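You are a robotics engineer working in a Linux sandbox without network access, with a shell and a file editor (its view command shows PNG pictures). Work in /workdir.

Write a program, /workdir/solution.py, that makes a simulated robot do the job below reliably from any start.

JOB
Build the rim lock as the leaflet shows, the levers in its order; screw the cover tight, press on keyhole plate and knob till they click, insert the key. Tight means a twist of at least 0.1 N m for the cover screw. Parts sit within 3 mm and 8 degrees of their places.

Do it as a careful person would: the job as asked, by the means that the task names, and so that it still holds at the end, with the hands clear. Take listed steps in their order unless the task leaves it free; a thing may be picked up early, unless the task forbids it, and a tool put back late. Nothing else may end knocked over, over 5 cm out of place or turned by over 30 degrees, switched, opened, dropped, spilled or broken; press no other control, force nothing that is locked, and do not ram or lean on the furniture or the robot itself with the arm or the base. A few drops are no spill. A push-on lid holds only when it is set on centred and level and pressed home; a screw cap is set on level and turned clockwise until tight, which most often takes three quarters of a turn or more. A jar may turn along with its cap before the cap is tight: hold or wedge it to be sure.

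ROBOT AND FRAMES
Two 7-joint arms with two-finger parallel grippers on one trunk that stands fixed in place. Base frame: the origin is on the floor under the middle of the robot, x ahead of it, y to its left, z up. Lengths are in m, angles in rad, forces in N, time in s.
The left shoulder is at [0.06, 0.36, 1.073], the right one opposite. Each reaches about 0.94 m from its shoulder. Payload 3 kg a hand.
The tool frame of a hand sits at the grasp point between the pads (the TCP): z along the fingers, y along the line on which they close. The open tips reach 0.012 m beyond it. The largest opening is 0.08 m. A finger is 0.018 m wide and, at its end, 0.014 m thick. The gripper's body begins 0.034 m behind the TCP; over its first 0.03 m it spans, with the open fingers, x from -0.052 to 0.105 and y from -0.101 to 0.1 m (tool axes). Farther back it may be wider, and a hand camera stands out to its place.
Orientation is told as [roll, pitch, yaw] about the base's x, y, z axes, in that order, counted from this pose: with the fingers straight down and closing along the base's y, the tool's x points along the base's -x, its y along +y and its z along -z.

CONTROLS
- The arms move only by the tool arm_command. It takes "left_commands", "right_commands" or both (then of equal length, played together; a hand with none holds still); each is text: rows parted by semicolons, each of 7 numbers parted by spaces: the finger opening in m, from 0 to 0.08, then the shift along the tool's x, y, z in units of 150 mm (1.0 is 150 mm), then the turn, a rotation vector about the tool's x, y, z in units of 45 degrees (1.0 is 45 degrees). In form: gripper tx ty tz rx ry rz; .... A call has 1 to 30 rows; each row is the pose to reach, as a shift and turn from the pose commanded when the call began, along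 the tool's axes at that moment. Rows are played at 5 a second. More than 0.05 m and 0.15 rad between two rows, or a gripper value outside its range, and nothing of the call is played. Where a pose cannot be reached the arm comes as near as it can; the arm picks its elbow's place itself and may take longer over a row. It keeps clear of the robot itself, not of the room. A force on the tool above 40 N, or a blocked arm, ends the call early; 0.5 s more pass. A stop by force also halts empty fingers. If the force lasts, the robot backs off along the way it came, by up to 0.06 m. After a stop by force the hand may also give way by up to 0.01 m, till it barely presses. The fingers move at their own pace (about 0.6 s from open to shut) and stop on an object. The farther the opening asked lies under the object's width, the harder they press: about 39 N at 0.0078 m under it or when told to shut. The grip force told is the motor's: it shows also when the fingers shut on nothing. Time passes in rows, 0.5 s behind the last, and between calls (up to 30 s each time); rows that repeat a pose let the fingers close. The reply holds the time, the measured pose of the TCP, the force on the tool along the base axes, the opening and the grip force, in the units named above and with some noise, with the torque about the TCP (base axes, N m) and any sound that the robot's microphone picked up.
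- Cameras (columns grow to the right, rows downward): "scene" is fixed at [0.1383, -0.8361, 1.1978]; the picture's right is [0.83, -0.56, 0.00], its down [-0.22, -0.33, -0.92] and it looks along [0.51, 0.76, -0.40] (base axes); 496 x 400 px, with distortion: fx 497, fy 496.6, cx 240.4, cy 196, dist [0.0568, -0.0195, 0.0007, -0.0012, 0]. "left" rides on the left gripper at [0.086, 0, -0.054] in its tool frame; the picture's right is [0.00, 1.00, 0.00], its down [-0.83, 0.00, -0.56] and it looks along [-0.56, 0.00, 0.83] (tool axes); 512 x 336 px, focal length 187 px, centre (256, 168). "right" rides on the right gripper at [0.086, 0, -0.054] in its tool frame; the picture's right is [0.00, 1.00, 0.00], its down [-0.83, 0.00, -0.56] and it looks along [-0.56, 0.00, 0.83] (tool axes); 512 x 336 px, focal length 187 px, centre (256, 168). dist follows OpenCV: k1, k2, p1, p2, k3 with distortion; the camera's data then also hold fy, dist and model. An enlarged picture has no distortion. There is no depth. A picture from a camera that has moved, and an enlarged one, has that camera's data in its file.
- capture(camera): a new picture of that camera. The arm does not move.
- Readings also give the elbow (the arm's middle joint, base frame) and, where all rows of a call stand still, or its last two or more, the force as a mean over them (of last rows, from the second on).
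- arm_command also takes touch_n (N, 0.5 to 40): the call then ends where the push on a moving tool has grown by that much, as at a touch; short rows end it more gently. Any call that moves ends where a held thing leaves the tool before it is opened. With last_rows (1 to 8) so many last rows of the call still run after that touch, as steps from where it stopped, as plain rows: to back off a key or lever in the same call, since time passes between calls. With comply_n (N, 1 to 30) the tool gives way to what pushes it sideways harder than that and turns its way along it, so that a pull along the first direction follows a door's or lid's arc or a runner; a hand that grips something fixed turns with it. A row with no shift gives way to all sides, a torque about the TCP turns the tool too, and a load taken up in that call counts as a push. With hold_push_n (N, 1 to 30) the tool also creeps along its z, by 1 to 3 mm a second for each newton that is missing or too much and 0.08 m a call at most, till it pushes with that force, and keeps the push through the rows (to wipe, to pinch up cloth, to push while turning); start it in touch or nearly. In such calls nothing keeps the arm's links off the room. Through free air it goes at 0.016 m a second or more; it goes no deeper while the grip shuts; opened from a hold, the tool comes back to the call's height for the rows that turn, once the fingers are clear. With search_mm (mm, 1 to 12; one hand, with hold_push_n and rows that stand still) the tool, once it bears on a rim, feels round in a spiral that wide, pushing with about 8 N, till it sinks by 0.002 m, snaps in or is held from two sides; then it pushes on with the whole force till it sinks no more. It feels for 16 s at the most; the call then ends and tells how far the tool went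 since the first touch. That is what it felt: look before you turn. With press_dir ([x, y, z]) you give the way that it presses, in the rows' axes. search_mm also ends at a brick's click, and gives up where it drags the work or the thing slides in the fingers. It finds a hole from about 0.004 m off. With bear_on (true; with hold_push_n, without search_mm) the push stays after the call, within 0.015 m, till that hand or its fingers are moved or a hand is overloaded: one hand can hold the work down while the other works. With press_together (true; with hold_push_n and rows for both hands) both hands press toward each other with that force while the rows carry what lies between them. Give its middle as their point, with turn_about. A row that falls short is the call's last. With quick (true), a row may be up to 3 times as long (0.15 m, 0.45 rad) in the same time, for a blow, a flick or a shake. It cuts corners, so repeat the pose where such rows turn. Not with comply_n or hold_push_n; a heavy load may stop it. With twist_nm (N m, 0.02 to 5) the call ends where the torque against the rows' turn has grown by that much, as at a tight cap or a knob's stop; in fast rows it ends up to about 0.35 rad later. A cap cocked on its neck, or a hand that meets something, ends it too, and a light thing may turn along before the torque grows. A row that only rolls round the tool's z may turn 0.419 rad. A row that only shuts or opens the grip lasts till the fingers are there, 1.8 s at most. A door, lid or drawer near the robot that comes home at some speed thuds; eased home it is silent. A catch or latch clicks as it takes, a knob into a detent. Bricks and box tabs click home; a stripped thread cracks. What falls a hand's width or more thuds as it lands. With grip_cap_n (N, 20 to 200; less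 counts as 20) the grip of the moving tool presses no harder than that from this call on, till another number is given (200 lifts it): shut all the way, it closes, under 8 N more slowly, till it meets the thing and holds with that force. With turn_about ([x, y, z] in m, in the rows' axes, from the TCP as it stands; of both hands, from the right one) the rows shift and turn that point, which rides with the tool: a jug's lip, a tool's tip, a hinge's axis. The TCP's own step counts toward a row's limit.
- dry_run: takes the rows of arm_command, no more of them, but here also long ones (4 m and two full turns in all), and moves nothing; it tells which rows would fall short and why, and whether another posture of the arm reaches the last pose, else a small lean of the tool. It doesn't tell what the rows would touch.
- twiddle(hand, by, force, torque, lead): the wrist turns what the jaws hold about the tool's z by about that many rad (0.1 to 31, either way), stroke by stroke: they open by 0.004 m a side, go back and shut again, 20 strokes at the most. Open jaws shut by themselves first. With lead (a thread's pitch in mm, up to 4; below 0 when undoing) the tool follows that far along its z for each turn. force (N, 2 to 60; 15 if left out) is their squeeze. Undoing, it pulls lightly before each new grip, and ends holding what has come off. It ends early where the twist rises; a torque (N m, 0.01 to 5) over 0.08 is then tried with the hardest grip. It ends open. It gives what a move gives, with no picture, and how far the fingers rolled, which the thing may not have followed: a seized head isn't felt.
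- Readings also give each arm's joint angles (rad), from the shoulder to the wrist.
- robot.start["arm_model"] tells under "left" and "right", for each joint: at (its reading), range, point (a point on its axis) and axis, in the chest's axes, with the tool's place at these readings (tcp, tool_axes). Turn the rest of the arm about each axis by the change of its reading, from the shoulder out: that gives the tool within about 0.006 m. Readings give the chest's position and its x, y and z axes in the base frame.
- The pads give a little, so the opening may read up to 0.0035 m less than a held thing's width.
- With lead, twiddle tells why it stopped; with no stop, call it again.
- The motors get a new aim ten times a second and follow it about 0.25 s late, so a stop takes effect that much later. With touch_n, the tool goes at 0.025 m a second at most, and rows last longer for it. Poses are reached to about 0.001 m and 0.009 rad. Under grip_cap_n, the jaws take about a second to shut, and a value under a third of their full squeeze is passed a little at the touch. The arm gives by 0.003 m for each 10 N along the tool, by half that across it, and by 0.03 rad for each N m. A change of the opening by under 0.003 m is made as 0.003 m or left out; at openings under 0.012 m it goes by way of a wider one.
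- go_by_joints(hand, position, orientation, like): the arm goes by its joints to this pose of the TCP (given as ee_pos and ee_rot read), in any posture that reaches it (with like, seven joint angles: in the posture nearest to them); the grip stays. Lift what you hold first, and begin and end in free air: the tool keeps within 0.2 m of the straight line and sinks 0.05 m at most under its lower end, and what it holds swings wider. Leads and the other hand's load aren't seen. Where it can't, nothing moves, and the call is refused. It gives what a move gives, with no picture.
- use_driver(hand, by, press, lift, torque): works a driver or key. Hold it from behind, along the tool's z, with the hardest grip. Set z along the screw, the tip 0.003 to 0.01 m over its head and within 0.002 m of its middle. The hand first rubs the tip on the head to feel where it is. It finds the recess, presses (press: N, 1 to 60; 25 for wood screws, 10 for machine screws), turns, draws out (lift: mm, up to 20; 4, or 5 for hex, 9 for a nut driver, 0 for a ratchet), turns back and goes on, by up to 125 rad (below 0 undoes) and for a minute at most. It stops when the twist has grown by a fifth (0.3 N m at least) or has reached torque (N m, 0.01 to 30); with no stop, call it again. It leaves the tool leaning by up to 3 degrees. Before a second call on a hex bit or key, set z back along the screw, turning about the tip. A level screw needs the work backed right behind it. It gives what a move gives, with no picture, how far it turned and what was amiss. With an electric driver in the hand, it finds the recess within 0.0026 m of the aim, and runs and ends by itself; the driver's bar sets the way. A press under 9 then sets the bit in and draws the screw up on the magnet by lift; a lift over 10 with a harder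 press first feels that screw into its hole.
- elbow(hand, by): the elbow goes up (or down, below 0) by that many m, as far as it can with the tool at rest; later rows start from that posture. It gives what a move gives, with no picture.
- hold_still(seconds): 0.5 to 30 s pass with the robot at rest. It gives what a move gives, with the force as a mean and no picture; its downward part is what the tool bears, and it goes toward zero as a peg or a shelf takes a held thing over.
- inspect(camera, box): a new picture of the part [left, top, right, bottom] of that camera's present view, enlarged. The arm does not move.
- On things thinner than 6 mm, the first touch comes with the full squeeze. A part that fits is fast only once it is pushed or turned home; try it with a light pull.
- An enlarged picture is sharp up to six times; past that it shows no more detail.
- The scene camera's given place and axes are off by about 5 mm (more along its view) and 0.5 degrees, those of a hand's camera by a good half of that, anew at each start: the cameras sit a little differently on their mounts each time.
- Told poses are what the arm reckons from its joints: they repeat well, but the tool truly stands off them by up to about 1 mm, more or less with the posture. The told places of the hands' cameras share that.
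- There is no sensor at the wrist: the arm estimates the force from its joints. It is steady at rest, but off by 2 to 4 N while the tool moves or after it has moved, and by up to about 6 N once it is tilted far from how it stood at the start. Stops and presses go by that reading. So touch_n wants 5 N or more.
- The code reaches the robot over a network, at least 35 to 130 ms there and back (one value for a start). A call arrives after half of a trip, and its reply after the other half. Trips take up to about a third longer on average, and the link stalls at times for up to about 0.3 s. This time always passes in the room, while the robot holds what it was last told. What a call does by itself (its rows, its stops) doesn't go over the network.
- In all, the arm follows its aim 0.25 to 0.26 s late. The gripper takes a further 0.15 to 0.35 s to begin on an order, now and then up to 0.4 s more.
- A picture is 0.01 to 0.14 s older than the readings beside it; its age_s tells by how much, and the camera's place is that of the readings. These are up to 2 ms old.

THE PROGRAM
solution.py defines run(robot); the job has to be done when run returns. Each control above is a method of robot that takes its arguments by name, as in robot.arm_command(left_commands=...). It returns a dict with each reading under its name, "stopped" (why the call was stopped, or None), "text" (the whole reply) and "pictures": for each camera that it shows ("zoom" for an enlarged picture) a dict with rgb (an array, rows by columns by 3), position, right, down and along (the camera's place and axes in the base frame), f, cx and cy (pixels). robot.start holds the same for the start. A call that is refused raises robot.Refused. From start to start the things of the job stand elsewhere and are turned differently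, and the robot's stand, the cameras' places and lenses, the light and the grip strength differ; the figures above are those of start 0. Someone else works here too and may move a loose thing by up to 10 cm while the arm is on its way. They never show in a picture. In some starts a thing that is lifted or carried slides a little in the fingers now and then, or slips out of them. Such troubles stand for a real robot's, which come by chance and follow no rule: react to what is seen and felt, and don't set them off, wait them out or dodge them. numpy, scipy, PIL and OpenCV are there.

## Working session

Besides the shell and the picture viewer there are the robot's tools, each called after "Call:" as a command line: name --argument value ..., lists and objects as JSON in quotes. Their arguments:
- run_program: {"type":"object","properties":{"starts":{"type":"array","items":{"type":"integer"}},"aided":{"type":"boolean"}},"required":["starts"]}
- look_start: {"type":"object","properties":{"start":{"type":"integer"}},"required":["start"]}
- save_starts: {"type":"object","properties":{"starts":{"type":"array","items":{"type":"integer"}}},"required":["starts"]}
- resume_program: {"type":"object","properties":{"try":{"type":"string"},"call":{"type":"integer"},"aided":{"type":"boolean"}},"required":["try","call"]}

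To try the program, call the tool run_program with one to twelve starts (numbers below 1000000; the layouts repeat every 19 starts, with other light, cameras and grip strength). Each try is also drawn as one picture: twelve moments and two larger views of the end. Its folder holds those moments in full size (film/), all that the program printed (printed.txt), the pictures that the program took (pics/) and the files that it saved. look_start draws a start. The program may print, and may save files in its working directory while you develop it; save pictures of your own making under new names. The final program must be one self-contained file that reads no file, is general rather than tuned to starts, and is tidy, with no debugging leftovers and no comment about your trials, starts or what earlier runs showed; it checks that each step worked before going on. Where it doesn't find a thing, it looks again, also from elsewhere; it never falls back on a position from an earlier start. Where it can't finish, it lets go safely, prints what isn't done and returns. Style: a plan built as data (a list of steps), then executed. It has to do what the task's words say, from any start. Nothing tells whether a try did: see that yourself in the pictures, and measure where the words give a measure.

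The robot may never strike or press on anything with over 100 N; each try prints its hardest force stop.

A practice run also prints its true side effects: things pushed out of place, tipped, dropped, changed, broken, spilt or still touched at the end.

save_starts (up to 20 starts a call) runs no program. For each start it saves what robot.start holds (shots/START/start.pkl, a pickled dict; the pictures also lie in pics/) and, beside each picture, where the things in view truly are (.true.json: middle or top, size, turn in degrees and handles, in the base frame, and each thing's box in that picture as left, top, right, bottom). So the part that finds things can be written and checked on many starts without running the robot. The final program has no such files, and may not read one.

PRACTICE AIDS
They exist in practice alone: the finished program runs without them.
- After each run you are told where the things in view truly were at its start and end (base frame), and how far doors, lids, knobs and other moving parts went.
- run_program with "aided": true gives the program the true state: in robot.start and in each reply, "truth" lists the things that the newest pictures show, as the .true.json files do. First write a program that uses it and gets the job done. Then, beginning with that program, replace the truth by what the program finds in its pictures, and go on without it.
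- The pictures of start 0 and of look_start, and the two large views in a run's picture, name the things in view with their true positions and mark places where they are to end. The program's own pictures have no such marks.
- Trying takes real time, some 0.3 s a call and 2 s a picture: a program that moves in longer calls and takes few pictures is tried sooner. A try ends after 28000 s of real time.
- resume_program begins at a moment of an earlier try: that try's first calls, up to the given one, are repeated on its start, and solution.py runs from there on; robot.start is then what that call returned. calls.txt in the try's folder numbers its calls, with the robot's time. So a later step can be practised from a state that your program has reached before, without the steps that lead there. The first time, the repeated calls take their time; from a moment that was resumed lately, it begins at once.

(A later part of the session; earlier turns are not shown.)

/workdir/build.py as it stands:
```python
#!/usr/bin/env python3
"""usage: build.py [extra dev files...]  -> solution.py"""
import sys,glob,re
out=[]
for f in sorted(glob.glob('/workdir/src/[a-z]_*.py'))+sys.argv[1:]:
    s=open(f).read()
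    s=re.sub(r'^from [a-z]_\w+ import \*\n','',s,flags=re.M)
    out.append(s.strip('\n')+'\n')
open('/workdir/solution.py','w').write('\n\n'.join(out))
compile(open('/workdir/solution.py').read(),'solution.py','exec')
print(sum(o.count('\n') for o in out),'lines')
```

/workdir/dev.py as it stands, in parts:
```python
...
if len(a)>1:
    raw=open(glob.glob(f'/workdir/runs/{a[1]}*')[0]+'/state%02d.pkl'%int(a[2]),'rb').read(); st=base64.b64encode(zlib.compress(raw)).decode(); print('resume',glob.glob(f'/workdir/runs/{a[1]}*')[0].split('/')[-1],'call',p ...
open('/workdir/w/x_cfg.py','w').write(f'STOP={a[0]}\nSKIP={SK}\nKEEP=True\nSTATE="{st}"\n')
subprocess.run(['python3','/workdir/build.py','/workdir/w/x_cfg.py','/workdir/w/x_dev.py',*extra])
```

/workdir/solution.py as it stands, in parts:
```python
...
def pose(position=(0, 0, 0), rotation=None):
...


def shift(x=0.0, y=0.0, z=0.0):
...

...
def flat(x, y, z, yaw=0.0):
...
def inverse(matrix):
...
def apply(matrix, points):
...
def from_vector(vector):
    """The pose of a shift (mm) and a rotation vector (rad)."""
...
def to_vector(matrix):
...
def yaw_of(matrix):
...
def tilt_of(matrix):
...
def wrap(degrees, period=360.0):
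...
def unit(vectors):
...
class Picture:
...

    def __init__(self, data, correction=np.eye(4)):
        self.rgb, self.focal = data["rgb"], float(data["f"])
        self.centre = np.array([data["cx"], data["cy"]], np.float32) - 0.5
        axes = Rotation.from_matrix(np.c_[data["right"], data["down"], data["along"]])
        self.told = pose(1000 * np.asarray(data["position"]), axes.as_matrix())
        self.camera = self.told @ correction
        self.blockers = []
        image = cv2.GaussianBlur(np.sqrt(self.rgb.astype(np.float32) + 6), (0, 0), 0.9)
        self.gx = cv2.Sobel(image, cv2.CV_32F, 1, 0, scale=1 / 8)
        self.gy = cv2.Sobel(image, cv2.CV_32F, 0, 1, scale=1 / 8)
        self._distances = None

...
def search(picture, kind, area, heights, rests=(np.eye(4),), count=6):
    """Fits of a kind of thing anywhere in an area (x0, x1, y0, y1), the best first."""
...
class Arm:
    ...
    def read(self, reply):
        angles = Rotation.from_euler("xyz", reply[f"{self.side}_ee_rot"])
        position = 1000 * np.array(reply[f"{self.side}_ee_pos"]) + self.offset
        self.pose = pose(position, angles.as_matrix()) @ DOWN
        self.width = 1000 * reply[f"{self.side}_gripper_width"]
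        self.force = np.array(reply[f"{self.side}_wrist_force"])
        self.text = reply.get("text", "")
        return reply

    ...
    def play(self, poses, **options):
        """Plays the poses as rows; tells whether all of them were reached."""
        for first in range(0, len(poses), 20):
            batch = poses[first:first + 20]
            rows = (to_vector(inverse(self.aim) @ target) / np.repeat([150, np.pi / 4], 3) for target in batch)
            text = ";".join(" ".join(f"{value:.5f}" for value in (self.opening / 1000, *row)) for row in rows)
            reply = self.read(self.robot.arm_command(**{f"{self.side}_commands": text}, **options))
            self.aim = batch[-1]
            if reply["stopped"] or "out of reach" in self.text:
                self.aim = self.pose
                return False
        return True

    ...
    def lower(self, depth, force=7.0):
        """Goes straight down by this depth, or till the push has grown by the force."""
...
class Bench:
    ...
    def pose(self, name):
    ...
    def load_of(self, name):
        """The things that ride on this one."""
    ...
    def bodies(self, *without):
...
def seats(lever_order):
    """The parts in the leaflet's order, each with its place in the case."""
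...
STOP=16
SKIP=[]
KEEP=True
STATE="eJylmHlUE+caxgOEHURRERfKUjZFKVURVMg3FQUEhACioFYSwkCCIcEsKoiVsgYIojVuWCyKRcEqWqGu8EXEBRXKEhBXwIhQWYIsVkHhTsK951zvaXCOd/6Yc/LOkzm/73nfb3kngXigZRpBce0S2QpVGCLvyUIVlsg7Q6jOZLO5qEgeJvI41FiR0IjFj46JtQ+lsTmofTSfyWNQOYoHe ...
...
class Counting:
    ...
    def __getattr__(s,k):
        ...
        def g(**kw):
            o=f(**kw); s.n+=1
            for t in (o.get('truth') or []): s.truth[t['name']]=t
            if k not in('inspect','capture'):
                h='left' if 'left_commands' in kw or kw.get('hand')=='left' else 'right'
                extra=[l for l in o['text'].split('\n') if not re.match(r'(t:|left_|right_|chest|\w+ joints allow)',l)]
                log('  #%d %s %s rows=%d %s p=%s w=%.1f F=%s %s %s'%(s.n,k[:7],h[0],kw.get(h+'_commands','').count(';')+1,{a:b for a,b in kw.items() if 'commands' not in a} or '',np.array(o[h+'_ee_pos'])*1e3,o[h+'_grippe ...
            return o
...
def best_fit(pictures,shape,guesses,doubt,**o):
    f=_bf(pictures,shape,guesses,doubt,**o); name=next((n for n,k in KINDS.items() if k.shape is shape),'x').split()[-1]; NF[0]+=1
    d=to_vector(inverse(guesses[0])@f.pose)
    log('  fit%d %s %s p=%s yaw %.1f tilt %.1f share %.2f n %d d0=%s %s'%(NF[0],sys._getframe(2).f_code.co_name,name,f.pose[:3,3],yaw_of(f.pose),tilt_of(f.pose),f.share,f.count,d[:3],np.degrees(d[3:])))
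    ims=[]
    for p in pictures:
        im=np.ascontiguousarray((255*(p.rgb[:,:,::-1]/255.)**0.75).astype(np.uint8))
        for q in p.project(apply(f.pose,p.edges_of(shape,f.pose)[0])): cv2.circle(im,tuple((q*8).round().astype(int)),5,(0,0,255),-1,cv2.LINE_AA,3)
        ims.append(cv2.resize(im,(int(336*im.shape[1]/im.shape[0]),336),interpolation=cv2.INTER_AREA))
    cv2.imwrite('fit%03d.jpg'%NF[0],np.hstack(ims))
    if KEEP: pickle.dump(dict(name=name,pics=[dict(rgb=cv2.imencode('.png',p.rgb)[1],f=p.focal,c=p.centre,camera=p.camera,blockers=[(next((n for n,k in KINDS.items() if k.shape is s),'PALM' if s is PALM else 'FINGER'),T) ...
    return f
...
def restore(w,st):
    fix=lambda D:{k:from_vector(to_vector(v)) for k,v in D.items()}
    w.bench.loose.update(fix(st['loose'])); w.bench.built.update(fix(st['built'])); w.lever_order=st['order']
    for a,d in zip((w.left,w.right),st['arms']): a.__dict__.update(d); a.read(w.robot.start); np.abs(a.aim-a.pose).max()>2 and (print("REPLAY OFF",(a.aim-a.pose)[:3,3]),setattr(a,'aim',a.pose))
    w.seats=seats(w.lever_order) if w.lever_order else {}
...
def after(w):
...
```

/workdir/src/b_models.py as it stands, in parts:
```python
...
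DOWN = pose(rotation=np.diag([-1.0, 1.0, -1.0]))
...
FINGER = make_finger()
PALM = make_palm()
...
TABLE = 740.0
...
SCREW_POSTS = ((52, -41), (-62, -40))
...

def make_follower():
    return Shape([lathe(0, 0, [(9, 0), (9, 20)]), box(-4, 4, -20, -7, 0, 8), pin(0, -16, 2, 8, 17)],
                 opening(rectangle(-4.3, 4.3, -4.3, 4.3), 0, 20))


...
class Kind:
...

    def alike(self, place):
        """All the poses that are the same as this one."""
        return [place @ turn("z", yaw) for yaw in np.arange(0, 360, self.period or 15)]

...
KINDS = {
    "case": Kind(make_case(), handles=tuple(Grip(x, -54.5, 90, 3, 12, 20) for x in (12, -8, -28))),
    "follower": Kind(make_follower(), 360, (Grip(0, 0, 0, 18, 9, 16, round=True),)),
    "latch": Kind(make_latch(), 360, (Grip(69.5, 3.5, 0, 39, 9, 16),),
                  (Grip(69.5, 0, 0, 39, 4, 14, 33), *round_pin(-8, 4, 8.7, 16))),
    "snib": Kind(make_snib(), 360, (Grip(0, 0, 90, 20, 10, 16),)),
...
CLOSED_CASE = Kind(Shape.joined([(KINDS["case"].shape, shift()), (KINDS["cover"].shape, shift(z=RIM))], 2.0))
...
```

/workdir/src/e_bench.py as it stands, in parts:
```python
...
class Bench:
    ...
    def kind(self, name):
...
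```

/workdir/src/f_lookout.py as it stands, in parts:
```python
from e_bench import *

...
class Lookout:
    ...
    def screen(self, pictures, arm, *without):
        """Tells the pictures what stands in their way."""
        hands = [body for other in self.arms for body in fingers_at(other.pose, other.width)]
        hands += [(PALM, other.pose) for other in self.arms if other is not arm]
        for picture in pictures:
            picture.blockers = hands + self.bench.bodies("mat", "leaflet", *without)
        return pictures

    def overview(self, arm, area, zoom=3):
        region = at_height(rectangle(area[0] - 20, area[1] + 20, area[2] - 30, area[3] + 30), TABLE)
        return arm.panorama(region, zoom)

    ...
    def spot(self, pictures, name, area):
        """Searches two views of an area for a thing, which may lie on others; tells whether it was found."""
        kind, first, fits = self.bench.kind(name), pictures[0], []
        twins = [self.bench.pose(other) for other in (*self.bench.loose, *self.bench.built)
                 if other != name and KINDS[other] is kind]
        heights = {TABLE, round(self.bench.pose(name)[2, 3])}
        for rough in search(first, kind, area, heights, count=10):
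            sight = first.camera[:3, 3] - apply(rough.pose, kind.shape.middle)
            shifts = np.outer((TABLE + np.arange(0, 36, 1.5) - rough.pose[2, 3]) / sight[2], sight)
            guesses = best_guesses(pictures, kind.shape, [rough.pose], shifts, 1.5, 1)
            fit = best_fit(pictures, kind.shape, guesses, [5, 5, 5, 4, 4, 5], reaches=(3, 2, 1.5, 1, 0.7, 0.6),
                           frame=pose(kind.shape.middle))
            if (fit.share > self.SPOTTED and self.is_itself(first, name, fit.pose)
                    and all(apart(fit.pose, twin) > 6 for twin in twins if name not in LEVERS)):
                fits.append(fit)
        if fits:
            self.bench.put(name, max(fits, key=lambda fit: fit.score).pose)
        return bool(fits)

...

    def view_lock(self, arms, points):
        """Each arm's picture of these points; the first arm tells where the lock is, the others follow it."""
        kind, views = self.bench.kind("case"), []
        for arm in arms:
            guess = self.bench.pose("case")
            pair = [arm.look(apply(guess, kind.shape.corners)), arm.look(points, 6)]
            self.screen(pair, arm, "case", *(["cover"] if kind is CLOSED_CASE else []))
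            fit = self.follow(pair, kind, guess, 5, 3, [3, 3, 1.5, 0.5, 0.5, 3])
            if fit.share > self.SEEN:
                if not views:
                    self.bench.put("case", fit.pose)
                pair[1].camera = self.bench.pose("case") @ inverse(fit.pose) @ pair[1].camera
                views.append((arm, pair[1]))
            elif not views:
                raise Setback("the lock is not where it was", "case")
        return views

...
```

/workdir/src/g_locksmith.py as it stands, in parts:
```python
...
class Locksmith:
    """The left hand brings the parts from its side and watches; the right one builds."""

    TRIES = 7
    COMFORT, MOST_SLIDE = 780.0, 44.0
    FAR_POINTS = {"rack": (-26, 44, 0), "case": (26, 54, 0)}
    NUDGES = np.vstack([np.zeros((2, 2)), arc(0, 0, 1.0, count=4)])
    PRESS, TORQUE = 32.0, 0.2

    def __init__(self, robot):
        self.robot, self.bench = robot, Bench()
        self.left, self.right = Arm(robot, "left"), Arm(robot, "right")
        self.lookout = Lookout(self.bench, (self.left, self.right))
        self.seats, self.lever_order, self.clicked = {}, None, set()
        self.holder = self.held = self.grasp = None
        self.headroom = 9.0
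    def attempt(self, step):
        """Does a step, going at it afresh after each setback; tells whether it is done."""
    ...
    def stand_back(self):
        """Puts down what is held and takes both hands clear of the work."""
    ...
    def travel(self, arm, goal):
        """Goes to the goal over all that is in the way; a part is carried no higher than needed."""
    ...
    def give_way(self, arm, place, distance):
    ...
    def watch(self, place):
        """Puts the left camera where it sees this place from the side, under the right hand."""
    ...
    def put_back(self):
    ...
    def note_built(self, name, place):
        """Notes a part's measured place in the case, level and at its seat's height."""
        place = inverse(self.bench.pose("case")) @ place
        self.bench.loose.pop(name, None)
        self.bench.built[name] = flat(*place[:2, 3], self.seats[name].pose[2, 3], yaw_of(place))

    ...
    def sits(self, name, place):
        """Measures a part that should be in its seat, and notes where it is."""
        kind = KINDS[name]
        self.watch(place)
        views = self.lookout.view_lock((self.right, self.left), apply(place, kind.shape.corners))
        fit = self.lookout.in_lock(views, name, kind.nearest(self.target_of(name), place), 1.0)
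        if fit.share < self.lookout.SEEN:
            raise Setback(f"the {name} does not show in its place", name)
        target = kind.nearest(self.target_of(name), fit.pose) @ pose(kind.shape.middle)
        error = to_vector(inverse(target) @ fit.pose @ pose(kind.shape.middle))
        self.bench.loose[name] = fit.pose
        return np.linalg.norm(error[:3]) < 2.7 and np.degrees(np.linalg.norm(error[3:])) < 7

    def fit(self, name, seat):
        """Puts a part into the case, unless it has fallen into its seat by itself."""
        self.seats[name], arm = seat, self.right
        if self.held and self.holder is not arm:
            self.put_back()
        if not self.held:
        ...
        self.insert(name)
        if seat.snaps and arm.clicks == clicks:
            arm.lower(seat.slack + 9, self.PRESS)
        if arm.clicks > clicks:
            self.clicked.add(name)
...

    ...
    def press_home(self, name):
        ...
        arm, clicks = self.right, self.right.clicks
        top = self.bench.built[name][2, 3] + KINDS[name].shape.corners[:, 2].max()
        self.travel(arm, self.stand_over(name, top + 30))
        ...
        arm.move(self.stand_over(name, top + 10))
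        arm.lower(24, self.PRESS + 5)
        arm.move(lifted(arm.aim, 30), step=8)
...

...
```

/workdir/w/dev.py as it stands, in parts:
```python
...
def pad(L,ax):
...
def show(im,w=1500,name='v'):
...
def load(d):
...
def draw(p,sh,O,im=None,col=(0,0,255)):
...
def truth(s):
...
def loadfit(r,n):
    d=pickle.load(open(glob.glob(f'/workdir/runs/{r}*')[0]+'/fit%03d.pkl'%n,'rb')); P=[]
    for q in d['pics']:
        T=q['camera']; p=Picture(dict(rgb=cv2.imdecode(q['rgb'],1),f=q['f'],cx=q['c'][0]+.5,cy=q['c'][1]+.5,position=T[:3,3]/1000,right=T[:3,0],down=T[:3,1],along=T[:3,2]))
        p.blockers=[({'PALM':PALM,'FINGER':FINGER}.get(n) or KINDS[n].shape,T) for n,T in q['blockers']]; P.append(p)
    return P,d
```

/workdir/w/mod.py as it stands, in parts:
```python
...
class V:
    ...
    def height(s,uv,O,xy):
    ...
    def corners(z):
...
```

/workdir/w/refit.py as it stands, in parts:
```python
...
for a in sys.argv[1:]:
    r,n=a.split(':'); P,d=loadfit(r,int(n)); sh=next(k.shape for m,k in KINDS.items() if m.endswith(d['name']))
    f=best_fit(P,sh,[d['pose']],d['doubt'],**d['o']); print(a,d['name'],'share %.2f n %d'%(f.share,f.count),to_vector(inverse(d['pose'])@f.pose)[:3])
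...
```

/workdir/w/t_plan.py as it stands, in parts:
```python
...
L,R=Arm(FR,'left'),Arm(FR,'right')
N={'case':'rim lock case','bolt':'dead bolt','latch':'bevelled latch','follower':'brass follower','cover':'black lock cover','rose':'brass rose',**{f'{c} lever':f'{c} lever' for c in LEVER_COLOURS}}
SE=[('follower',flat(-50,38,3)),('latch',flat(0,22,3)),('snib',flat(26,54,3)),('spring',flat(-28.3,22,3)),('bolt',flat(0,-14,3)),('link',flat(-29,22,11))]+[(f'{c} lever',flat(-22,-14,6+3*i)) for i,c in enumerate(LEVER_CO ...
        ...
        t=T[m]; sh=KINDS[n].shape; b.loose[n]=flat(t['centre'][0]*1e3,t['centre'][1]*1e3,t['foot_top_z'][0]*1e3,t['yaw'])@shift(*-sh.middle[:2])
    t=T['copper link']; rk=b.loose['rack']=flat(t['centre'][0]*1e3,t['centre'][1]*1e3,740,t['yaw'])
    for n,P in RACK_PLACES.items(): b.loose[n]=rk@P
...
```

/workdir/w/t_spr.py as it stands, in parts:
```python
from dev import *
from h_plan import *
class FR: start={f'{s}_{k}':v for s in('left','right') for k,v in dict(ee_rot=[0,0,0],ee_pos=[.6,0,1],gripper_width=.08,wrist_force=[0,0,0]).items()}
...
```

```bash
cd /workdir; df -h . | tail -1; du -sh runs/019* runs/027*; du -sh runs/027*/pics; python3 - <<'E'
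def sub(f,a,b):
    s=open(f).read(); assert s.count(a)==1,(f,a,s.count(a)); open(f,'w').write(s.replace(a,b))
g='src/g_locksmith.py'
sub(g,'''        place = inverse(self.bench.pose("case")) @ place
        self.bench.loose.pop(name, None)
''','''        place = inverse(self.bench.pose("case")) @ place @ shift(z=KINDS[name].height())
        self.bench.loose.pop(name, None)
''')
sub(g,"top = self.bench.built[name][2, 3] + KINDS[name].shape.corners[:, 2].max()","top = self.bench.built[name][2, 3] + KINDS[name].height()")
sub(g,'''        if seat.snaps and arm.clicks == clicks:
            arm.lower(seat.slack + 9, self.PRESS)
''','''        for force in self.PRESSES if seat.snaps else ():
            if arm.clicks == clicks:
                arm.lower(seat.slack + 0.3 * force, force)
''')
sub(g,"arm.lower(24, self.PRESS + 5)","arm.lower(24, self.PRESSES[-1])")
sub(g,"PRESS, TORQUE = 32.0, 0.2","PRESSES, TORQUE = (18.0, 30.0), 0.2")
sub(g,'''        kind = KINDS[name]
        self.watch(place)
''','''        kind, arm = KINDS[name], self.right
        if np.linalg.norm((arm.aim - place)[:3, 3]) > 125:
            self.give_way(self.left, place, 210)
            self.travel(arm, flat(*place[:2, 3], TABLE + 120) @ DOWN)
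        self.watch(place)
''')
sub(g,"views = self.lookout.view_lock((self.right, self.left), apply(place, kind.shape.corners))","views = self.lookout.view_lock((arm, self.left), apply(place, kind.shape.corners))")
m='src/b_models.py'
sub(m,'''    def alike(self, place):''','''    def height(self):
        return self.shape.corners[:, 2].max()

    def alike(self, place):''')
f='src/f_lookout.py'
sub(f,'''        for rough in search(first, kind, area, heights, count=10):
''','''        for picture in pictures:
            picture.blockers = picture.blockers[:2]
        roughs = search(first, kind, area, heights, count=10)
        for picture in pictures:
            picture.blockers += self.bench.bodies("mat", "leaflet", name, *self.bench.load_of(name))
        for rough in roughs:
''')
E
cat > w/x_dev.py <<'E'
import pickle,time,base64,zlib,re,sys
np.set_printoptions(suppress=True,linewidth=200,precision=2)
LOG=open('log.txt','w'); T0=time.time(); SPENT={}
def log(*a): print(*a,file=LOG,flush=True)
TN={'case':'rim lock case','bolt':'dead bolt','latch':'bevelled latch','follower':'brass follower','cover':'black lock cover','rose':'brass rose','spring':'latch spring','link':'copper link','snib':'snib slide','spindle':'square spindle','key':'long door key'}
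class Counting:
    def __init__(s,r,n): s.r,s.n,s.start,s.truth,s.t=r,n,r.start,{},0; s.Refused=r.Refused
    def __getattr__(s,k):
        f=getattr(s.r,k)
        def g(**kw):
            t0=time.time(); o=f(**kw); s.n+=1; SPENT[k]=SPENT.get(k,0)+time.time()-t0
            tr=o.get('truth') or []
            for t in (tr.get('things',[]) if isinstance(tr,dict) else tr):
                p=s.truth.get(t['name']); s.truth[t['name']]=t
                if p is None or np.abs(np.subtract(p['centre'],t['centre'])).max()>.0025 or abs(wrap(p['yaw']-t['yaw']))>3 or abs(p['tilt']-t['tilt'])>3: log('    TRUE',t['name'],np.array(t['centre'])*1e3,t['yaw'],t['tilt'])
            if k not in('inspect','capture'):
                h='left' if 'left_commands' in kw or kw.get('hand')=='left' else 'right'; s.t=o.get('t',0)
                extra=[l for l in o['text'].split('\n') if not re.match(r'(t:|(left|right)_(ee|wrist|moment|grip|grasp|joint|elbow)|chest|\w+ joints allow)',l)]
                log('  #%d %s %s rows=%d %s p=%s w=%.1f F=%s t=%.0f %s'%(s.n,k[:7],h[0],kw.get(h+'_commands','').count(';')+1,{a:b for a,b in kw.items() if 'commands' not in a} or '',np.array(o[h+'_ee_pos'])*1e3,o[h+'_gripper_width']*1e3,np.array(o[h+'_wrist_force']).round(1),s.t,' | '.join(extra)[:400]))
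                if k=='twiddle': log('   stopped=',o['stopped'],[q for q in o if not q.startswith(('left_','right_'))],o['right_moment'])
            return o
        return g
NF=[0]; _bf=best_fit
def kname(s): return next((n for n,k in KINDS.items() if k.shape is s),'closed' if s is CLOSED_CASE.shape else 'PALM' if s is PALM else 'FINGER')
def best_fit(pictures,shape,guesses,doubt,**o):
    f=_bf(pictures,shape,guesses,doubt,**o); name=kname(shape).split()[-1]; NF[0]+=1
    d=to_vector(inverse(guesses[0])@f.pose); who=sys._getframe(1).f_code.co_name
    if who=='follow': who=sys._getframe(2).f_code.co_name
    if who=='in_lock': who=sys._getframe(3).f_code.co_name
    log('  fit%d %s %s p=%s yaw %.1f tilt %.1f share %.2f n %d d0=%s %s'%(NF[0],who,name,f.pose[:3,3],yaw_of(f.pose),tilt_of(f.pose),f.share,f.count,d[:3],np.degrees(d[3:])))
    if KEEP and (who!='view_lock' or f.share<.6): pickle.dump(dict(name=name,pics=[dict(rgb=cv2.imencode('.jpg',p.rgb,[1,95,cv2.IMWRITE_JPEG_SAMPLING_FACTOR,cv2.IMWRITE_JPEG_SAMPLING_FACTOR_444])[1],f=p.focal,c=p.centre,camera=p.camera,blockers=[(kname(s),T) for s,T in p.blockers]) for p in pictures],guesses=guesses,doubt=doubt,o=o,pose=f.pose),open('fit%03d.pkl'%NF[0],'wb'))
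    return f
def snapshot(w,i):
    st=dict(i=i,n=w.robot.n,loose=w.bench.loose,built=w.bench.built,order=w.lever_order,tints=w.lookout.tints,clicked=w.clicked,arms=[{k:getattr(a,k) for k in('aim','opening','correction','offset')} for a in(w.left,w.right)])
    pickle.dump(st,open('state%02d.pkl'%i,'wb'))
def restore(w,st):
    fix=lambda D:{k:from_vector(to_vector(v)) for k,v in D.items()}
    w.bench.loose.update(fix(st['loose'])); w.bench.built.update(fix(st['built'])); w.lever_order=st['order']; w.lookout.tints=st.get('tints',{}); w.clicked=st.get('clicked',set())
    w.right.read(w.robot.hold_still(seconds=0.5)); o=w.robot.hold_still(seconds=0.5)
    for a,d in zip((w.left,w.right),st['arms']): a.__dict__.update(d); a.read(o); np.abs(a.aim-a.pose).max()>2 and (print("REPLAY OFF",(a.aim-a.pose)[:3,3]),setattr(a,'aim',a.pose))
    for s in PLAN:
        if s.skill is Locksmith.fit: w.seats[s.arguments[0]]=s.arguments[1]
        if s.skill is Locksmith.fit_lever and w.lever_order: w.seats[w.lever_order[s.arguments[0]]]=s.arguments[1]
_print=print
def print(*a): _print(*a); log('PRINT',*a)
def run(robot):
    st=pickle.loads(zlib.decompress(base64.b64decode(STATE))) if STATE else None
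    w=Locksmith(Counting(robot,st['n'] if st else 0))
    if st: restore(w,st)
    log('BEGIN',time.strftime('%H:%M:%S')); fails=0
    for i in range(st['i'] if st else 0,min(STOP,len(PLAN))):
        if i in SKIP: continue
        log('STEP',i,PLAN[i].label,'real',round(time.time()-T0),'cpu',round(time.process_time()),{k:round(v) for k,v in SPENT.items()})
        if not w.attempt(PLAN[i]):
            print('FAILED',i); fails+=1
            if i<2 or fails>1: break
            try: w.put_back()
            except Setback as e: print(e)
        snapshot(w,i+1)
    if 'after' in globals(): after(w)
    w.stand_back(); log('END',time.strftime('%H:%M:%S'),{k:round(v) for k,v in SPENT.items()})
    _print('end',time.strftime('%H:%M'),round(time.time()-T0),'s')
E
python3 - <<'E'
s=open('/workdir/w/dev.py').read()
s=s.replace("from e_bench import *","from h_plan import *").replace("{'PALM':PALM,'FINGER':FINGER}","{'PALM':PALM,'FINGER':FINGER,'closed':CLOSED_CASE.shape}")
s=s.replace("d=pickle.load(open(glob.glob(f'/workdir/runs/{r}*')[0]+","d=pickle.load(open(rundir(r)+")
s+='''def rundir(r):
    r=str(r); return glob.glob(f'/workdir/runs/{r}_*')[0] if '_' not in r and len(r)==3 else glob.glob(f'/workdir/runs/{r}*')[0]
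def shape_of(n): return CLOSED_CASE.shape if n=='closed' else next(k.shape for m,k in KINDS.items() if m.endswith(n))
'''
open('/workdir/w/dev.py','w').write(s)
s=open('/workdir/w/refit.py').read().replace("next(k.shape for m,k in KINDS.items() if m.endswith(d['name']))","shape_of(d['name'])")
open('/workdir/w/refit.py','w').write(s)
E
cat > w/fits.py <<'E'
from dev import *
rows=[[]]
for n in sys.argv[2:]:
    P,d=loadfit(sys.argv[1],int(n))
    for p in P:
        im=draw(p,shape_of(d['name']),d['pose']); im=cv2.resize(im,(int(336*im.shape[1]/im.shape[0]),336),interpolation=cv2.INTER_AREA)
        cv2.putText(im,n,(4,16),0,.55,(0,255,255),1)
        if sum(i.shape[1] for i in rows[-1])+im.shape[1]>1560: rows.append([])
        rows[-1].append(im)
show(pad([pad(x,1) for x in rows if x],0),1560)
E
cat > w/t_sweep.py <<'E'
from dev import *
sh=np.array([60,-360.,1073])
for s in range(19):
    T=truth(s); P={}
    t=T['rim lock case']; c=flat(t['centre'][0]*1e3,t['centre'][1]*1e3,743,t['yaw'])
    t=T['copper link']; rk=flat(t['centre'][0]*1e3,t['centre'][1]*1e3,740,t['yaw'])
    out=[]
    for n,pl,pt in (('rack',rk,(-26,44,0)),('case',c,(26,54,0))):
        d=np.hypot(*(apply(pl,pt)-sh)[:2])-780
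        if d>8: pl=pose(min(d,44)*unit((sh-pl[:3,3])*(1,1,0)))@pl
        P[n]=pl
    print(s,[round(min(np.hypot(*(apply(P['case'],(*q,0))-apply(P['rack'],(36,-118+k,0)))[:2]) for k in(-16,10))) for q in SCREW_POSTS],end='; ')
E
cd w; python3 t_sweep.py; cd ..; python3 dev.py 99 021 16 skip=17-19; python3 -m pyflakes solution.py 2>/dev/null | head
```

```text
/dev/vda        252G  2.1G   80G   3% /
26M	runs/019_start0
27M	runs/027_start0
7.9M	runs/027_start0/pics
0 [167, 268]; 1 [195, 309]; 2 [171, 279]; 3 [172, 286]; 4 [175, 286]; 5 [166, 279]; 6 [202, 315]; 7 [152, 265]; 8 [171, 284]; 9 [176, 290]; 10 [194, 306]; 11 [156, 267]; 12 [183, 297]; 13 [182, 291]; 14 [162, 273]; 15 [197, 310]; 16 [174, 287]; 17 [166, 280]; 18 [190, 304]; 1883 lines
resume 021_start0 call 138
```

Call:
resume_program --try "021_start0" --call 138 --aided true

```text
start 0: the program crashed; ended at 178 s after 1 calls; force stops 0; side effects: none; picture: runs/028_start0/film.png
truly, at the start (base frame, m): rim lock case middle [0.783, -0.074, 0.758], turned -69.0 degrees; dead bolt middle [0.858, 0.135, 0.75], turned -96.0 degrees; red lever middle [0.678, 0.149, 0.757], turned -101.0 degrees; yellow lever middle [0.755, 0.239, 0.757], turned -101.0 degrees; green lever middle [0.621, 0.16, 0.757], turned -101.0 degrees; blue lever middle [0.698, 0.251, 0.757], turned -101.0 degrees; white lever middle [0.735, 0.137, 0.757], turned -101.0 degrees; bevelled latch middle [0.845, 0.304, 0.749], turned -95.0 degrees; brass follower middle [0.657, 0.389, 0.75], turned -71.0 degrees; latch spring middle [0.83, -0.258, 0.759], turned -92.0 degrees; copper link middle [0.785, -0.282, 0.758], turned -92.0 degrees; snib slide middle [0.828, -0.314, 0.758], turned -92.0 degrees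; black lock cover middle [0.698, -0.454, 0.746], turned -82.0 degrees; square spindle middle [0.664, -0.242, 0.773], turned -92.0 degrees; brass rose middle [0.646, 0.261, 0.752], turned -101.0 degrees; long door key middle [0.664, -0.315, 0.786], turned -92.0 degrees
truly, at the end (base frame, m): rim lock case middle [0.743, -0.089, 0.758], turned -69.0 degrees; dead bolt middle [0.858, 0.135, 0.75], turned -96.0 degrees; red lever middle [0.678, 0.149, 0.757], turned -101.0 degrees; yellow lever middle [0.755, 0.239, 0.757], turned -101.0 degrees; green lever middle [0.621, 0.16, 0.757], turned -101.0 degrees; blue lever middle [0.698, 0.251, 0.757], turned -101.0 degrees; white lever middle [0.735, 0.137, 0.757], turned -101.0 degrees; bevelled latch middle [0.845, 0.304, 0.749], turned -95.0 degrees; latch spring middle [0.83, -0.258, 0.759], turned -92.0 degrees; copper link middle [0.785, -0.282, 0.758], turned -92.0 degrees; snib slide middle [0.828, -0.314, 0.758], turned -92.0 degrees; black lock cover middle [0.744, -0.089, 0.773], turned -69.0 degrees; square spindle middle [0.664, -0.242, 0.773], turned -92.0 degrees; brass rose middle [0.646, 0.261, 0.752], turned -101.0 degrees; long door key middle [0.664, -0.315, 0.786], turned -92.0 degrees; cover screw middle [0.604, -0.241, 0.756], turned -92.0 degrees
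Traceback (most recent call last):
  File "solution.py", line 1888, in run
    if st: restore(w,st)
           ~~~~~~~^^^^^^
  File "solution.py", line 1878, in restore
    w.right.read(w.robot.hold_still(seconds=0.5)); o=w.robot.hold_still(seconds=0.5)
                 ~~~~~~~~~~~~~~~~~~^^^^^^^^^^^^^
  File "solution.py", line 1854, in g
    if p is None or np.abs(np.subtract(p['centre'],t['centre'])).max()>.0025 or abs(wrap(p['yaw']-t['yaw']))>3 or abs(p['tilt']-t['tilt'])>3: log('    TRUE',t['name'],np.array(t['centre'])*1e3,t['yaw'],t['tilt'])
                                                                                                                                              ~~~^^^^^^^^^^^^^^^^^^^^^^^^^^^^^^^^^^^^^^^^^^^^^^^^^^^^^^^^^^^^^^^^^^^
  File "solution.py", line 1843, in log
    def log(*a): print(*a,file=LOG,flush=True)
                 ~~~~~^^^^^^^^^^^^^^^^^^^^^^^^
TypeError: print() got an unexpected keyword argument 'file'
```

```bash
cd /workdir; sed -i "s/^def log(\*a): print(\*a,file=LOG,flush=True)/_print=print\ndef log(*a): _print(*a,file=LOG,flush=True)/" w/x_dev.py; python3 - <<'E'
s=open('/workdir/w/x_dev.py').read()
s=s.replace("_print=print\ndef print(","def print(")
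open('/workdir/w/x_dev.py','w').write(s)
E
python3 dev.py 99 021 16 skip=17-19
```

```text
1883 lines
resume 021_start0 call 138
```

Call:
resume_program --try "021_start0" --call 138 --aided true

```text
start 0: the program ran to its end; ended at 433 s after 185 calls; force stops 0; side effects: none; picture: runs/029_start0/film.png
truly, at the start (base frame, m): rim lock case middle [0.783, -0.074, 0.758], turned -69.0 degrees; dead bolt middle [0.858, 0.135, 0.75], turned -96.0 degrees; red lever middle [0.678, 0.149, 0.757], turned -101.0 degrees; yellow lever middle [0.755, 0.239, 0.757], turned -101.0 degrees; green lever middle [0.621, 0.16, 0.757], turned -101.0 degrees; blue lever middle [0.698, 0.251, 0.757], turned -101.0 degrees; white lever middle [0.735, 0.137, 0.757], turned -101.0 degrees; bevelled latch middle [0.845, 0.304, 0.749], turned -95.0 degrees; brass follower middle [0.657, 0.389, 0.75], turned -71.0 degrees; latch spring middle [0.83, -0.258, 0.759], turned -92.0 degrees; copper link middle [0.785, -0.282, 0.758], turned -92.0 degrees; snib slide middle [0.828, -0.314, 0.758], turned -92.0 degrees; black lock cover middle [0.698, -0.454, 0.746], turned -82.0 degrees; square spindle middle [0.664, -0.242, 0.773], turned -92.0 degrees; brass rose middle [0.646, 0.261, 0.752], turned -101.0 degrees; long door key middle [0.664, -0.315, 0.786], turned -92.0 degrees
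truly, at the end (base frame, m): rim lock case middle [0.743, -0.089, 0.758], turned -69.0 degrees; dead bolt middle [0.858, 0.135, 0.75], turned -96.0 degrees; red lever middle [0.678, 0.149, 0.757], turned -101.0 degrees; yellow lever middle [0.755, 0.239, 0.757], turned -101.0 degrees; green lever middle [0.621, 0.16, 0.757], turned -101.0 degrees; blue lever middle [0.698, 0.251, 0.757], turned -101.0 degrees; white lever middle [0.735, 0.137, 0.757], turned -101.0 degrees; bevelled latch middle [0.845, 0.304, 0.749], turned -95.0 degrees; latch spring middle [0.829, -0.258, 0.759], turned -92.0 degrees; copper link middle [0.785, -0.282, 0.758], turned -92.0 degrees; snib slide middle [0.828, -0.314, 0.758], turned -92.0 degrees; black lock cover middle [0.744, -0.089, 0.773], turned -69.0 degrees; square spindle middle [0.762, -0.028, 0.771], turned -70.0 degrees; brass rose middle [0.763, -0.028, 0.773], turned -128.0 degrees; long door key middle [0.711, -0.111, 0.781], turned -70.0 degrees; cover screw middle [0.604, -0.241, 0.756], turned -92.0 degrees
REPLAY OFF [ 0.37 -0.04 -4.9 ]
end 13:23 416 s
```

```bash
cd /workdir; cat > w/lg.sh <<'E'
#!/bin/bash
# usage: lg.sh try from_step [to_step]: compact log
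awk -v a=$2 -v b=${3:-$2} '/^STEP/{on=($2>=a&&$2<=b)} on' /workdir/runs/$1*/log.txt | sed -E "s/arm_com //; s/ +/ /g; s/\[ /[/g; s/ \]/]/g; s/\{'touch_n': ([0-9]+)(.0)?\}/T\1/; s/stopped in row ([0-9]+) \((\w+) hand\): the force on the tool changed by as much as was asked[^|]*/TOUCH@\1/; s/rows=/r/" | cut -c1-${W:-170}
E
w/lg.sh 029 16 26 | grep -v -E '^ #[0-9]+ [lr] r[0-9]+ p=' | grep -v 'view_lock' | cut -c1-150;  grep -E 'view_lock' runs/029*/log.txt | awk '{print $4,$5,$6,$8,$10,$12}' | tr '\n' ';' | cut -c1-1500; tail -1 runs/029*/log.txt
```

```text
STEP 16 fit the first screw real 3 cpu 1 {'hold_still': 2}
 fit1 check screw p=[602.81 -312.35 748.93] yaw -91.8 tilt 0.0 share 0.89 n 84 d0=[-0.08 0.37 -0.21] [-0.03 -0.02 0.]
 #145 r r9 T7 p=[602.6 -312.6 773.1] w=22.4 F=[0. -0.3 0.9] t=189 
 TRUE brass follower [756. -31. 756.] -69.0 0
 fit4 in_hand screw p=[724.12 -151.76 773.82] yaw -39.2 tilt 0.3 share 0.71 n 100 d0=[0.63 0.32 -0.61] [0.07 -0.3 0.]
 #155 r r6 T7 p=[723.6 -151.6 788.2] w=9.1 F=[-0.8 -0.8 3.] t=201 
 fit7 sits screw p=[724.04 -151.17 764.21] yaw -39.3 tilt 0.3 share 0.74 n 173 d0=[-0.35 -0.23 -0.53] [-0.5 -0.06 0.]
STEP 20 fit the spindle real 48 cpu 4 {'hold_still': 2, 'arm_command': 33, 'inspect': 9}
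 fit8 check spindle p=[664.78 -242.5 748.06] yaw -91.4 tilt 0.1 share 0.98 n 56 d0=[0.62 -0.29 0.14] [-0.01 0.11 0.39]
 #168 r r9 T7 p=[664.3 -243.2 796.4] w=19.9 F=[0.4 0.5 0.9] t=218 
 TRUE square spindle [762. -29. 799.] -70.0 1
 fit11 in_hand spindle p=[762.25 -28.37 774.85] yaw -69.2 tilt 0.7 share 0.67 n 74 d0=[0.3 0.16 0.17] [0.73 -0.04 0.09]
 fit12 line_up follower p=[761.96 -29.36 745.91] yaw -69.4 tilt 0.3 share 0.00 n 0 d0=[0. 0. 0.] [0. 0. -0.]
 TRUE square spindle [761. -30. 796.] -70.0 1
 TRUE square spindle [763. -29. 790.] -70.0 1
 #182 r r17 T7 p=[762.9 -28.9 813.8] w=7.3 F=[1.2 0.4 0.5] t=237 TOUCH@7
 TRUE square spindle [762. -29. 798.] -70.0 1
 fit15 in_hand spindle p=[762.39 -29.18 773.91] yaw -69.3 tilt 0.2 share 0.68 n 75 d0=[0.16 0.12 -0.1] [0.01 -0.04 0.07]
 fit16 line_up follower p=[762.02 -29.2 745.6] yaw -69.4 tilt 0.3 share 0.00 n 0 d0=[0. 0. 0.] [-0. -0. -0.]
 TRUE square spindle [762. -29. 771.] -70.0 1
 #194 r r17 T7 p=[762. -29.4 794.7] w=7.3 F=[0.3 -0.5 1.2] t=251 TOUCH@16
 fit19 sits spindle p=[761.82 -29.27 746.45] yaw -69.8 tilt 0.4 share 0.83 n 87 d0=[-0.15 -0.07 0.89] [0.26 0.12 -0.45]
STEP 21 fit the keyhole plate real 134 cpu 9 {'hold_still': 2, 'arm_command': 103, 'inspect': 19}
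 fit20 check plate p=[733.13 -313.31 756.8] yaw -91.8 tilt 0.2 share 0.98 n 218 d0=[-1.81 -0.62 0.72] [-0.19 0.01 0.06]
 #206 r r9 T7 p=[733.1 -312.9 770.] w=32.2 F=[1.2 0.7 1.2] t=267 
 fit23 in_hand plate p=[710.96 -111.11 777.44] yaw -69.1 tilt 0.3 share 0.83 n 220 d0=[-0.72 -0.18 -0.27] [-0.03 0.39 -0.02]
 fit24 line_up cover p=[743.61 -88.09 766.45] yaw -69.4 tilt 0.1 share 0.69 n 138 d0=[0.05 0.07 -0.03] [-0.12 -0.03 -0.04]
 #220 r r6 T7 p=[711.5 -112.3 784.2] w=26.6 F=[-0.5 0.4 1.6] t=284 TOUCH@5
 #221 r r6 T18 p=[712. -112. 783.7] w=26.6 F=[-2.7 -1. 15.9] t=286 
 #222 r r8 T30 p=[712.2 -111.6 781.3] w=26.6 F=[-8.8 -4.3 33.3] t=288 heard: snap
 fit27 sits plate p=[711.5 -110.43 769.74] yaw -69.5 tilt 0.3 share 0.95 n 343 d0=[-0.01 0.07 0.16] [-0.24 -0.26 -0.07]
STEP 22 press the keyhole plate till it clicks real 207 cpu 13 {'hold_still': 2, 'arm_command': 165, 'inspect': 27}
STEP 23 fit the rose real 207 cpu 13 {'hold_still': 2, 'arm_command': 165, 'inspect': 27}
 fit28 check rose p=[645.89 261.1 748.44] yaw -0.1 tilt 0.1 share 0.96 n 150 d0=[1.23 -0.44 0.45] [-0.06 -0.12 -0.]
 #236 l r9 T7 p=[645.9 262.9 762.4] w=45.8 F=[-1. -1.7 0.] t=310 
 TRUE brass rose [671. 51. 751.] -116.0 0
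 TRUE brass rose [672. 51. 744.] -116.0 0
 #239 l r6 T7 p=[671. 51.9 754.3] w=32.9 F=[1.2 -1.5 3.1] t=316 
 fit29 check rose p=[672.72 52.61 740.54] yaw 30.0 tilt 0.1 share 0.98 n 195 d0=[3.67 0.9 0.54] [0.06 -0.08 -0.]
 #248 r r9 T7 p=[672.3 52.4 752.8] w=45.5 F=[-0.5 0.5 1.8] t=333 
 TRUE brass rose [761. -28. 804.] -129.0 0
 fit32 in_hand rose p=[761.57 -28.12 800.58] yaw -39.4 tilt 0.2 share 0.77 n 171 d0=[0.63 0.08 0.28] [0.35 -0.08 0.]
 fit33 line_up spindle p=[761.91 -29.17 745.61] yaw -69.3 tilt 0.1 share 0.60 n 21 d0=[-0.18 -0.01 -0.01] [0.06 0.02 0.74]
 TRUE brass rose [761. -29. 801.] -129.0 0
 TRUE brass rose [762. -29. 773.] -129.0 0
 #262 r r18 T7 p=[761.8 -29.1 782.1] w=31.8 F=[-1.8 0.1 3.4] t=354 
 fit36 sits rose p=[762.1 -28.44 769.61] yaw -39.5 tilt 0.5 share 0.88 n 212 d0=[-0.29 0.49 0.19] [0.34 0.09 -0.]
STEP 24 fit the key real 296 cpu 18 {'hold_still': 2, 'arm_command': 242, 'inspect': 34}
 fit37 check key p=[665.78 -314.86 748.88] yaw -92.0 tilt 3.0 share 0.87 n 130 d0=[1.7 -0.26 0.1] [0. 0.04 -0.13]
 #274 r r9 T7 p=[661.9 -314.8 814.4] w=16.8 F=[0.4 0.4 1.3] t=367 
 TRUE long door key [713. -112. 817.] -70.0 0
 fit40 in_hand key p=[713.28 -111.07 779.78] yaw -69.3 tilt 0.5 share 0.74 n 243 d0=[0.57 0.7 -0.1] [0.17 0.02 0.2]
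 fit41 line_up plate p=[711.91 -111.52 769.8] yaw -69.5 tilt 0.1 share 0.92 n 189 d0=[0.05 -0.03 0.16] [0.05 -0.06 -0.02]
 TRUE long door key [712. -112. 781.] -70.0 0
 #288 r r20 T7 p=[711.3 -111.6 809.8] w=3.8 F=[-2.6 -0.1 4.4] t=386 
 #289 r r2 T7 p=[711.4 -111.5 809.8] w=3.8 F=[-3.3 -0.5 6.9] t=388 
 fit44 sits key p=[711.51 -111.77 743.75] yaw -69.7 tilt 0.3 share 0.83 n 215 d0=[-0.1 -0.55 1.1] [-0.05 -0.24 -0.37]
STEP 25 fit the knob real 357 cpu 22 {'hold_still': 2, 'arm_command': 292, 'inspect': 42}
 fit45 check knob p=[731.41 -250.68 748.66] yaw -91.8 tilt 0.0 share 0.69 n 58 d0=[-0.24 -0.25 -0.22] [0.01 0. -0.]
 #301 r r9 T7 p=[731. -250. 782.] w=57.7 F=[-0.6 -0.5 0.9] t=400 
 fit48 in_hand knob p=[762.34 -28.12 800.31] yaw -69.3 tilt 0.6 share 0.53 n 80 d0=[0.28 1.1 0.06] [0.63 -0.09 -0.]
 fit49 in_hand knob p=[762.34 -28.12 800.31] yaw -69.3 tilt 0.6 share 0.53 n 80 d0=[0.28 1.1 0.06] [0.63 -0.09 -0.]
 fit50 line_up spindle p=[761.77 -28.96 745.51] yaw -66.6 tilt 0.1 share 0.57 n 25 d0=[-0.06 0.31 -0.05] [-0.04 -0.05 2.66]
 #313 r r13 T7 p=[762.1 -29.6 814.2] w=44.8 F=[-1. 0.4 1.9] t=417 TOUCH@13
 #314 r r11 T18 p=[764.2 -28.3 812.9] w=44.8 F=[0. -1.1 1.6] t=419 heard: snap | TOUCH@9
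 fit53 sits knob p=[763.52 -28.42 779.61] yaw -66.7 tilt 1.6 share 0.66 n 122 d0=[0.29 1.5 0.74] [-1.28 -1.03 0.01]
STEP 26 press the knob till it clicks real 409 cpu 25 {'hold_still': 2, 'arm_command': 334, 'inspect': 48}
END 13:23:49 {'hold_still': 2, 'arm_command': 341, 'inspect': 48}
p=[744.35 -88.34 742.36] -69.2 0.2 0.78;p=[743.33 -89.05 741.76] -69.2 0.1 0.62;p=[744.38 -87.99 742.46] -69.2 0.2 0.72;p=[743.3 -88.95 741.78] -69.1 0.1 0.57;p=[743.92 -88.95 742.73] -69.2 0.1 0.82;p=[742.89 -88.92 741.88] -69.3 0.1 0.52;p=[743.95 -88.78 742.41] -69.3 0.1 0.80;p=[743.03 -89.13 741.79] -69.3 0.1 0.53;p=[743.88 -88.98 742.5 yaw tilt share;p=[742.91 -88.8 742.18] -69.3 0.2 0.52;p=[743.58 -87.98 742.47] -69.4 0.1 0.72;p=[743.28 -88.61 741.7 yaw tilt share;p=[743.44 -87.67 742.56] -69.4 0.1 0.84;p=[743.15 -88.7 741.71] -69.2 0.2 0.52;p=[744.06 -88.81 742.53] -69.4 0.1 0.76;p=[743.02 -88.78 742.01] -69.4 0.1 0.56;p=[744.24 -88.58 742.31] -69.4 0.1 0.77;p=[743.16 -89.3 741.87] -69.4 0.1 0.52;p=[743.91 -88.76 742.68] -69.4 0.1 0.70;p=[743.6 -89.48 741.5 yaw tilt share;p=[744.03 -88.91 742.68] -69.4 0.1 0.70;p=[743.59 -89.48 741.49] -69.2 0.1 0.55;p=[743.71 -88.75 742.49] -69.4 0.1 0.75;p=[743.15 -89.51 741.72] -69.4 0.1 0.54;p=[743.93 -88.57 742.83] -69.5 0.1 0.79;p=[742.63 -88.18 742.32] -69.4 0.2 0.49;
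END 13:23:49 {'hold_still': 2, 'arm_command': 341, 'inspect': 48}
```

```bash
cd /workdir; ls runs/029*/film
```

```text
00_175s.png
01_195s.png
02_205s.png
03_230s.png
04_244s.png
05_274s.png
06_288s.png
07_324s.png
08_341s.png
09_382s.png
10_402s.png
11_433s.png
```

View /workdir/runs/029_start0/film.png

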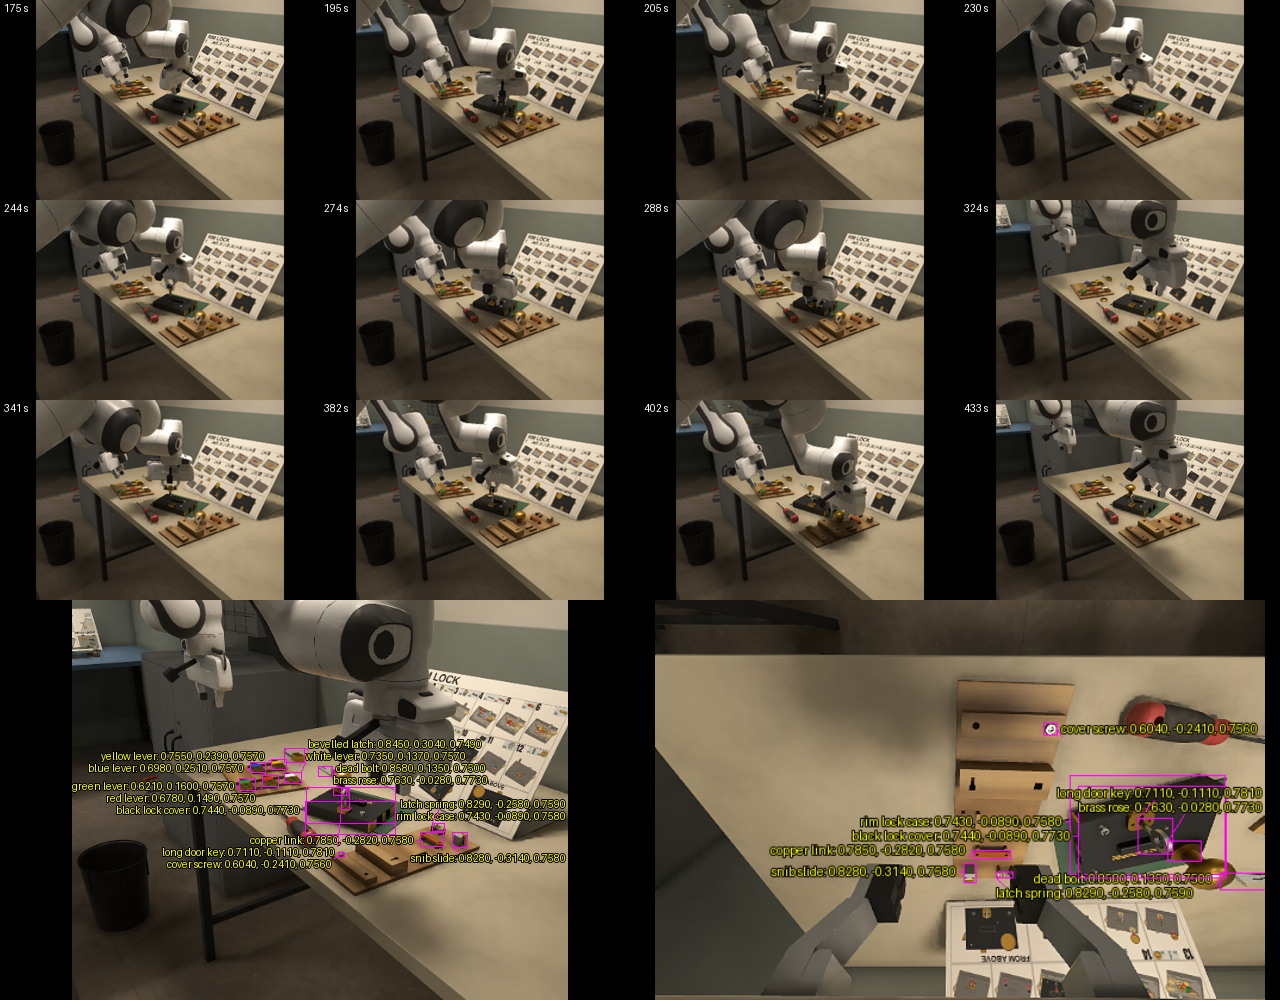

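```bash
cd /workdir/w; python3 fits.py 029 48 50 53 11 18 2>&1 | tail -1;  python3 fits.py 029 48 50 53 11; grep -n "#31[0-9]" ../runs/029*/log.txt | cut -c1-330
```

```text
205:  #310 arm_com r rows=3  p=[760.6 -29.4 830.8] w=44.8 F=[-0.2  1.3 -0.8] t=412 
206:  #311 arm_com r rows=3  p=[761.5 -30.  830.7] w=44.8 F=[-1.1  1.9  0.2] t=413 
207:  #312 arm_com r rows=3  p=[761.3 -29.9 831.2] w=44.8 F=[-0.5 -0.2 -0.1] t=414 
208:  #313 arm_com r rows=13 {'touch_n': 7.0} p=[762.1 -29.6 814.2] w=44.8 F=[-1.   0.4  1.9] t=417 stopped in row 13 (right hand): the force on the tool changed by as much as was asked; the commanded pose now lies on the row's line, as far along as the tool got
209:  #314 arm_com r rows=11 {'touch_n': 18.0} p=[764.2 -28.3 812.9] w=44.8 F=[ 0.  -1.1  1.6] t=419 heard: snap | stopped in row 9 (right hand): the force on the tool changed by as much as was asked; the commanded pose now lies on the row's line, as far along as the tool got
210:  #315 arm_com r rows=1  p=[766.2 -26.9 813.1] w=44.8 F=[-2.3 -3.2  2. ] t=420 
211:  #316 arm_com r rows=1  p=[767.1 -26.2 812.9] w=47.6 F=[-0.4 -0.5  1.2] t=422 left_mean force: [-1.42, -0.85, -0.59] | right_mean force: [-1.38, -1.55, 1.27]
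212:  #317 arm_com r rows=5  p=[767.1 -26.9 843. ] w=47.6 F=[-0.4  0.1 -0.6] t=423 
```

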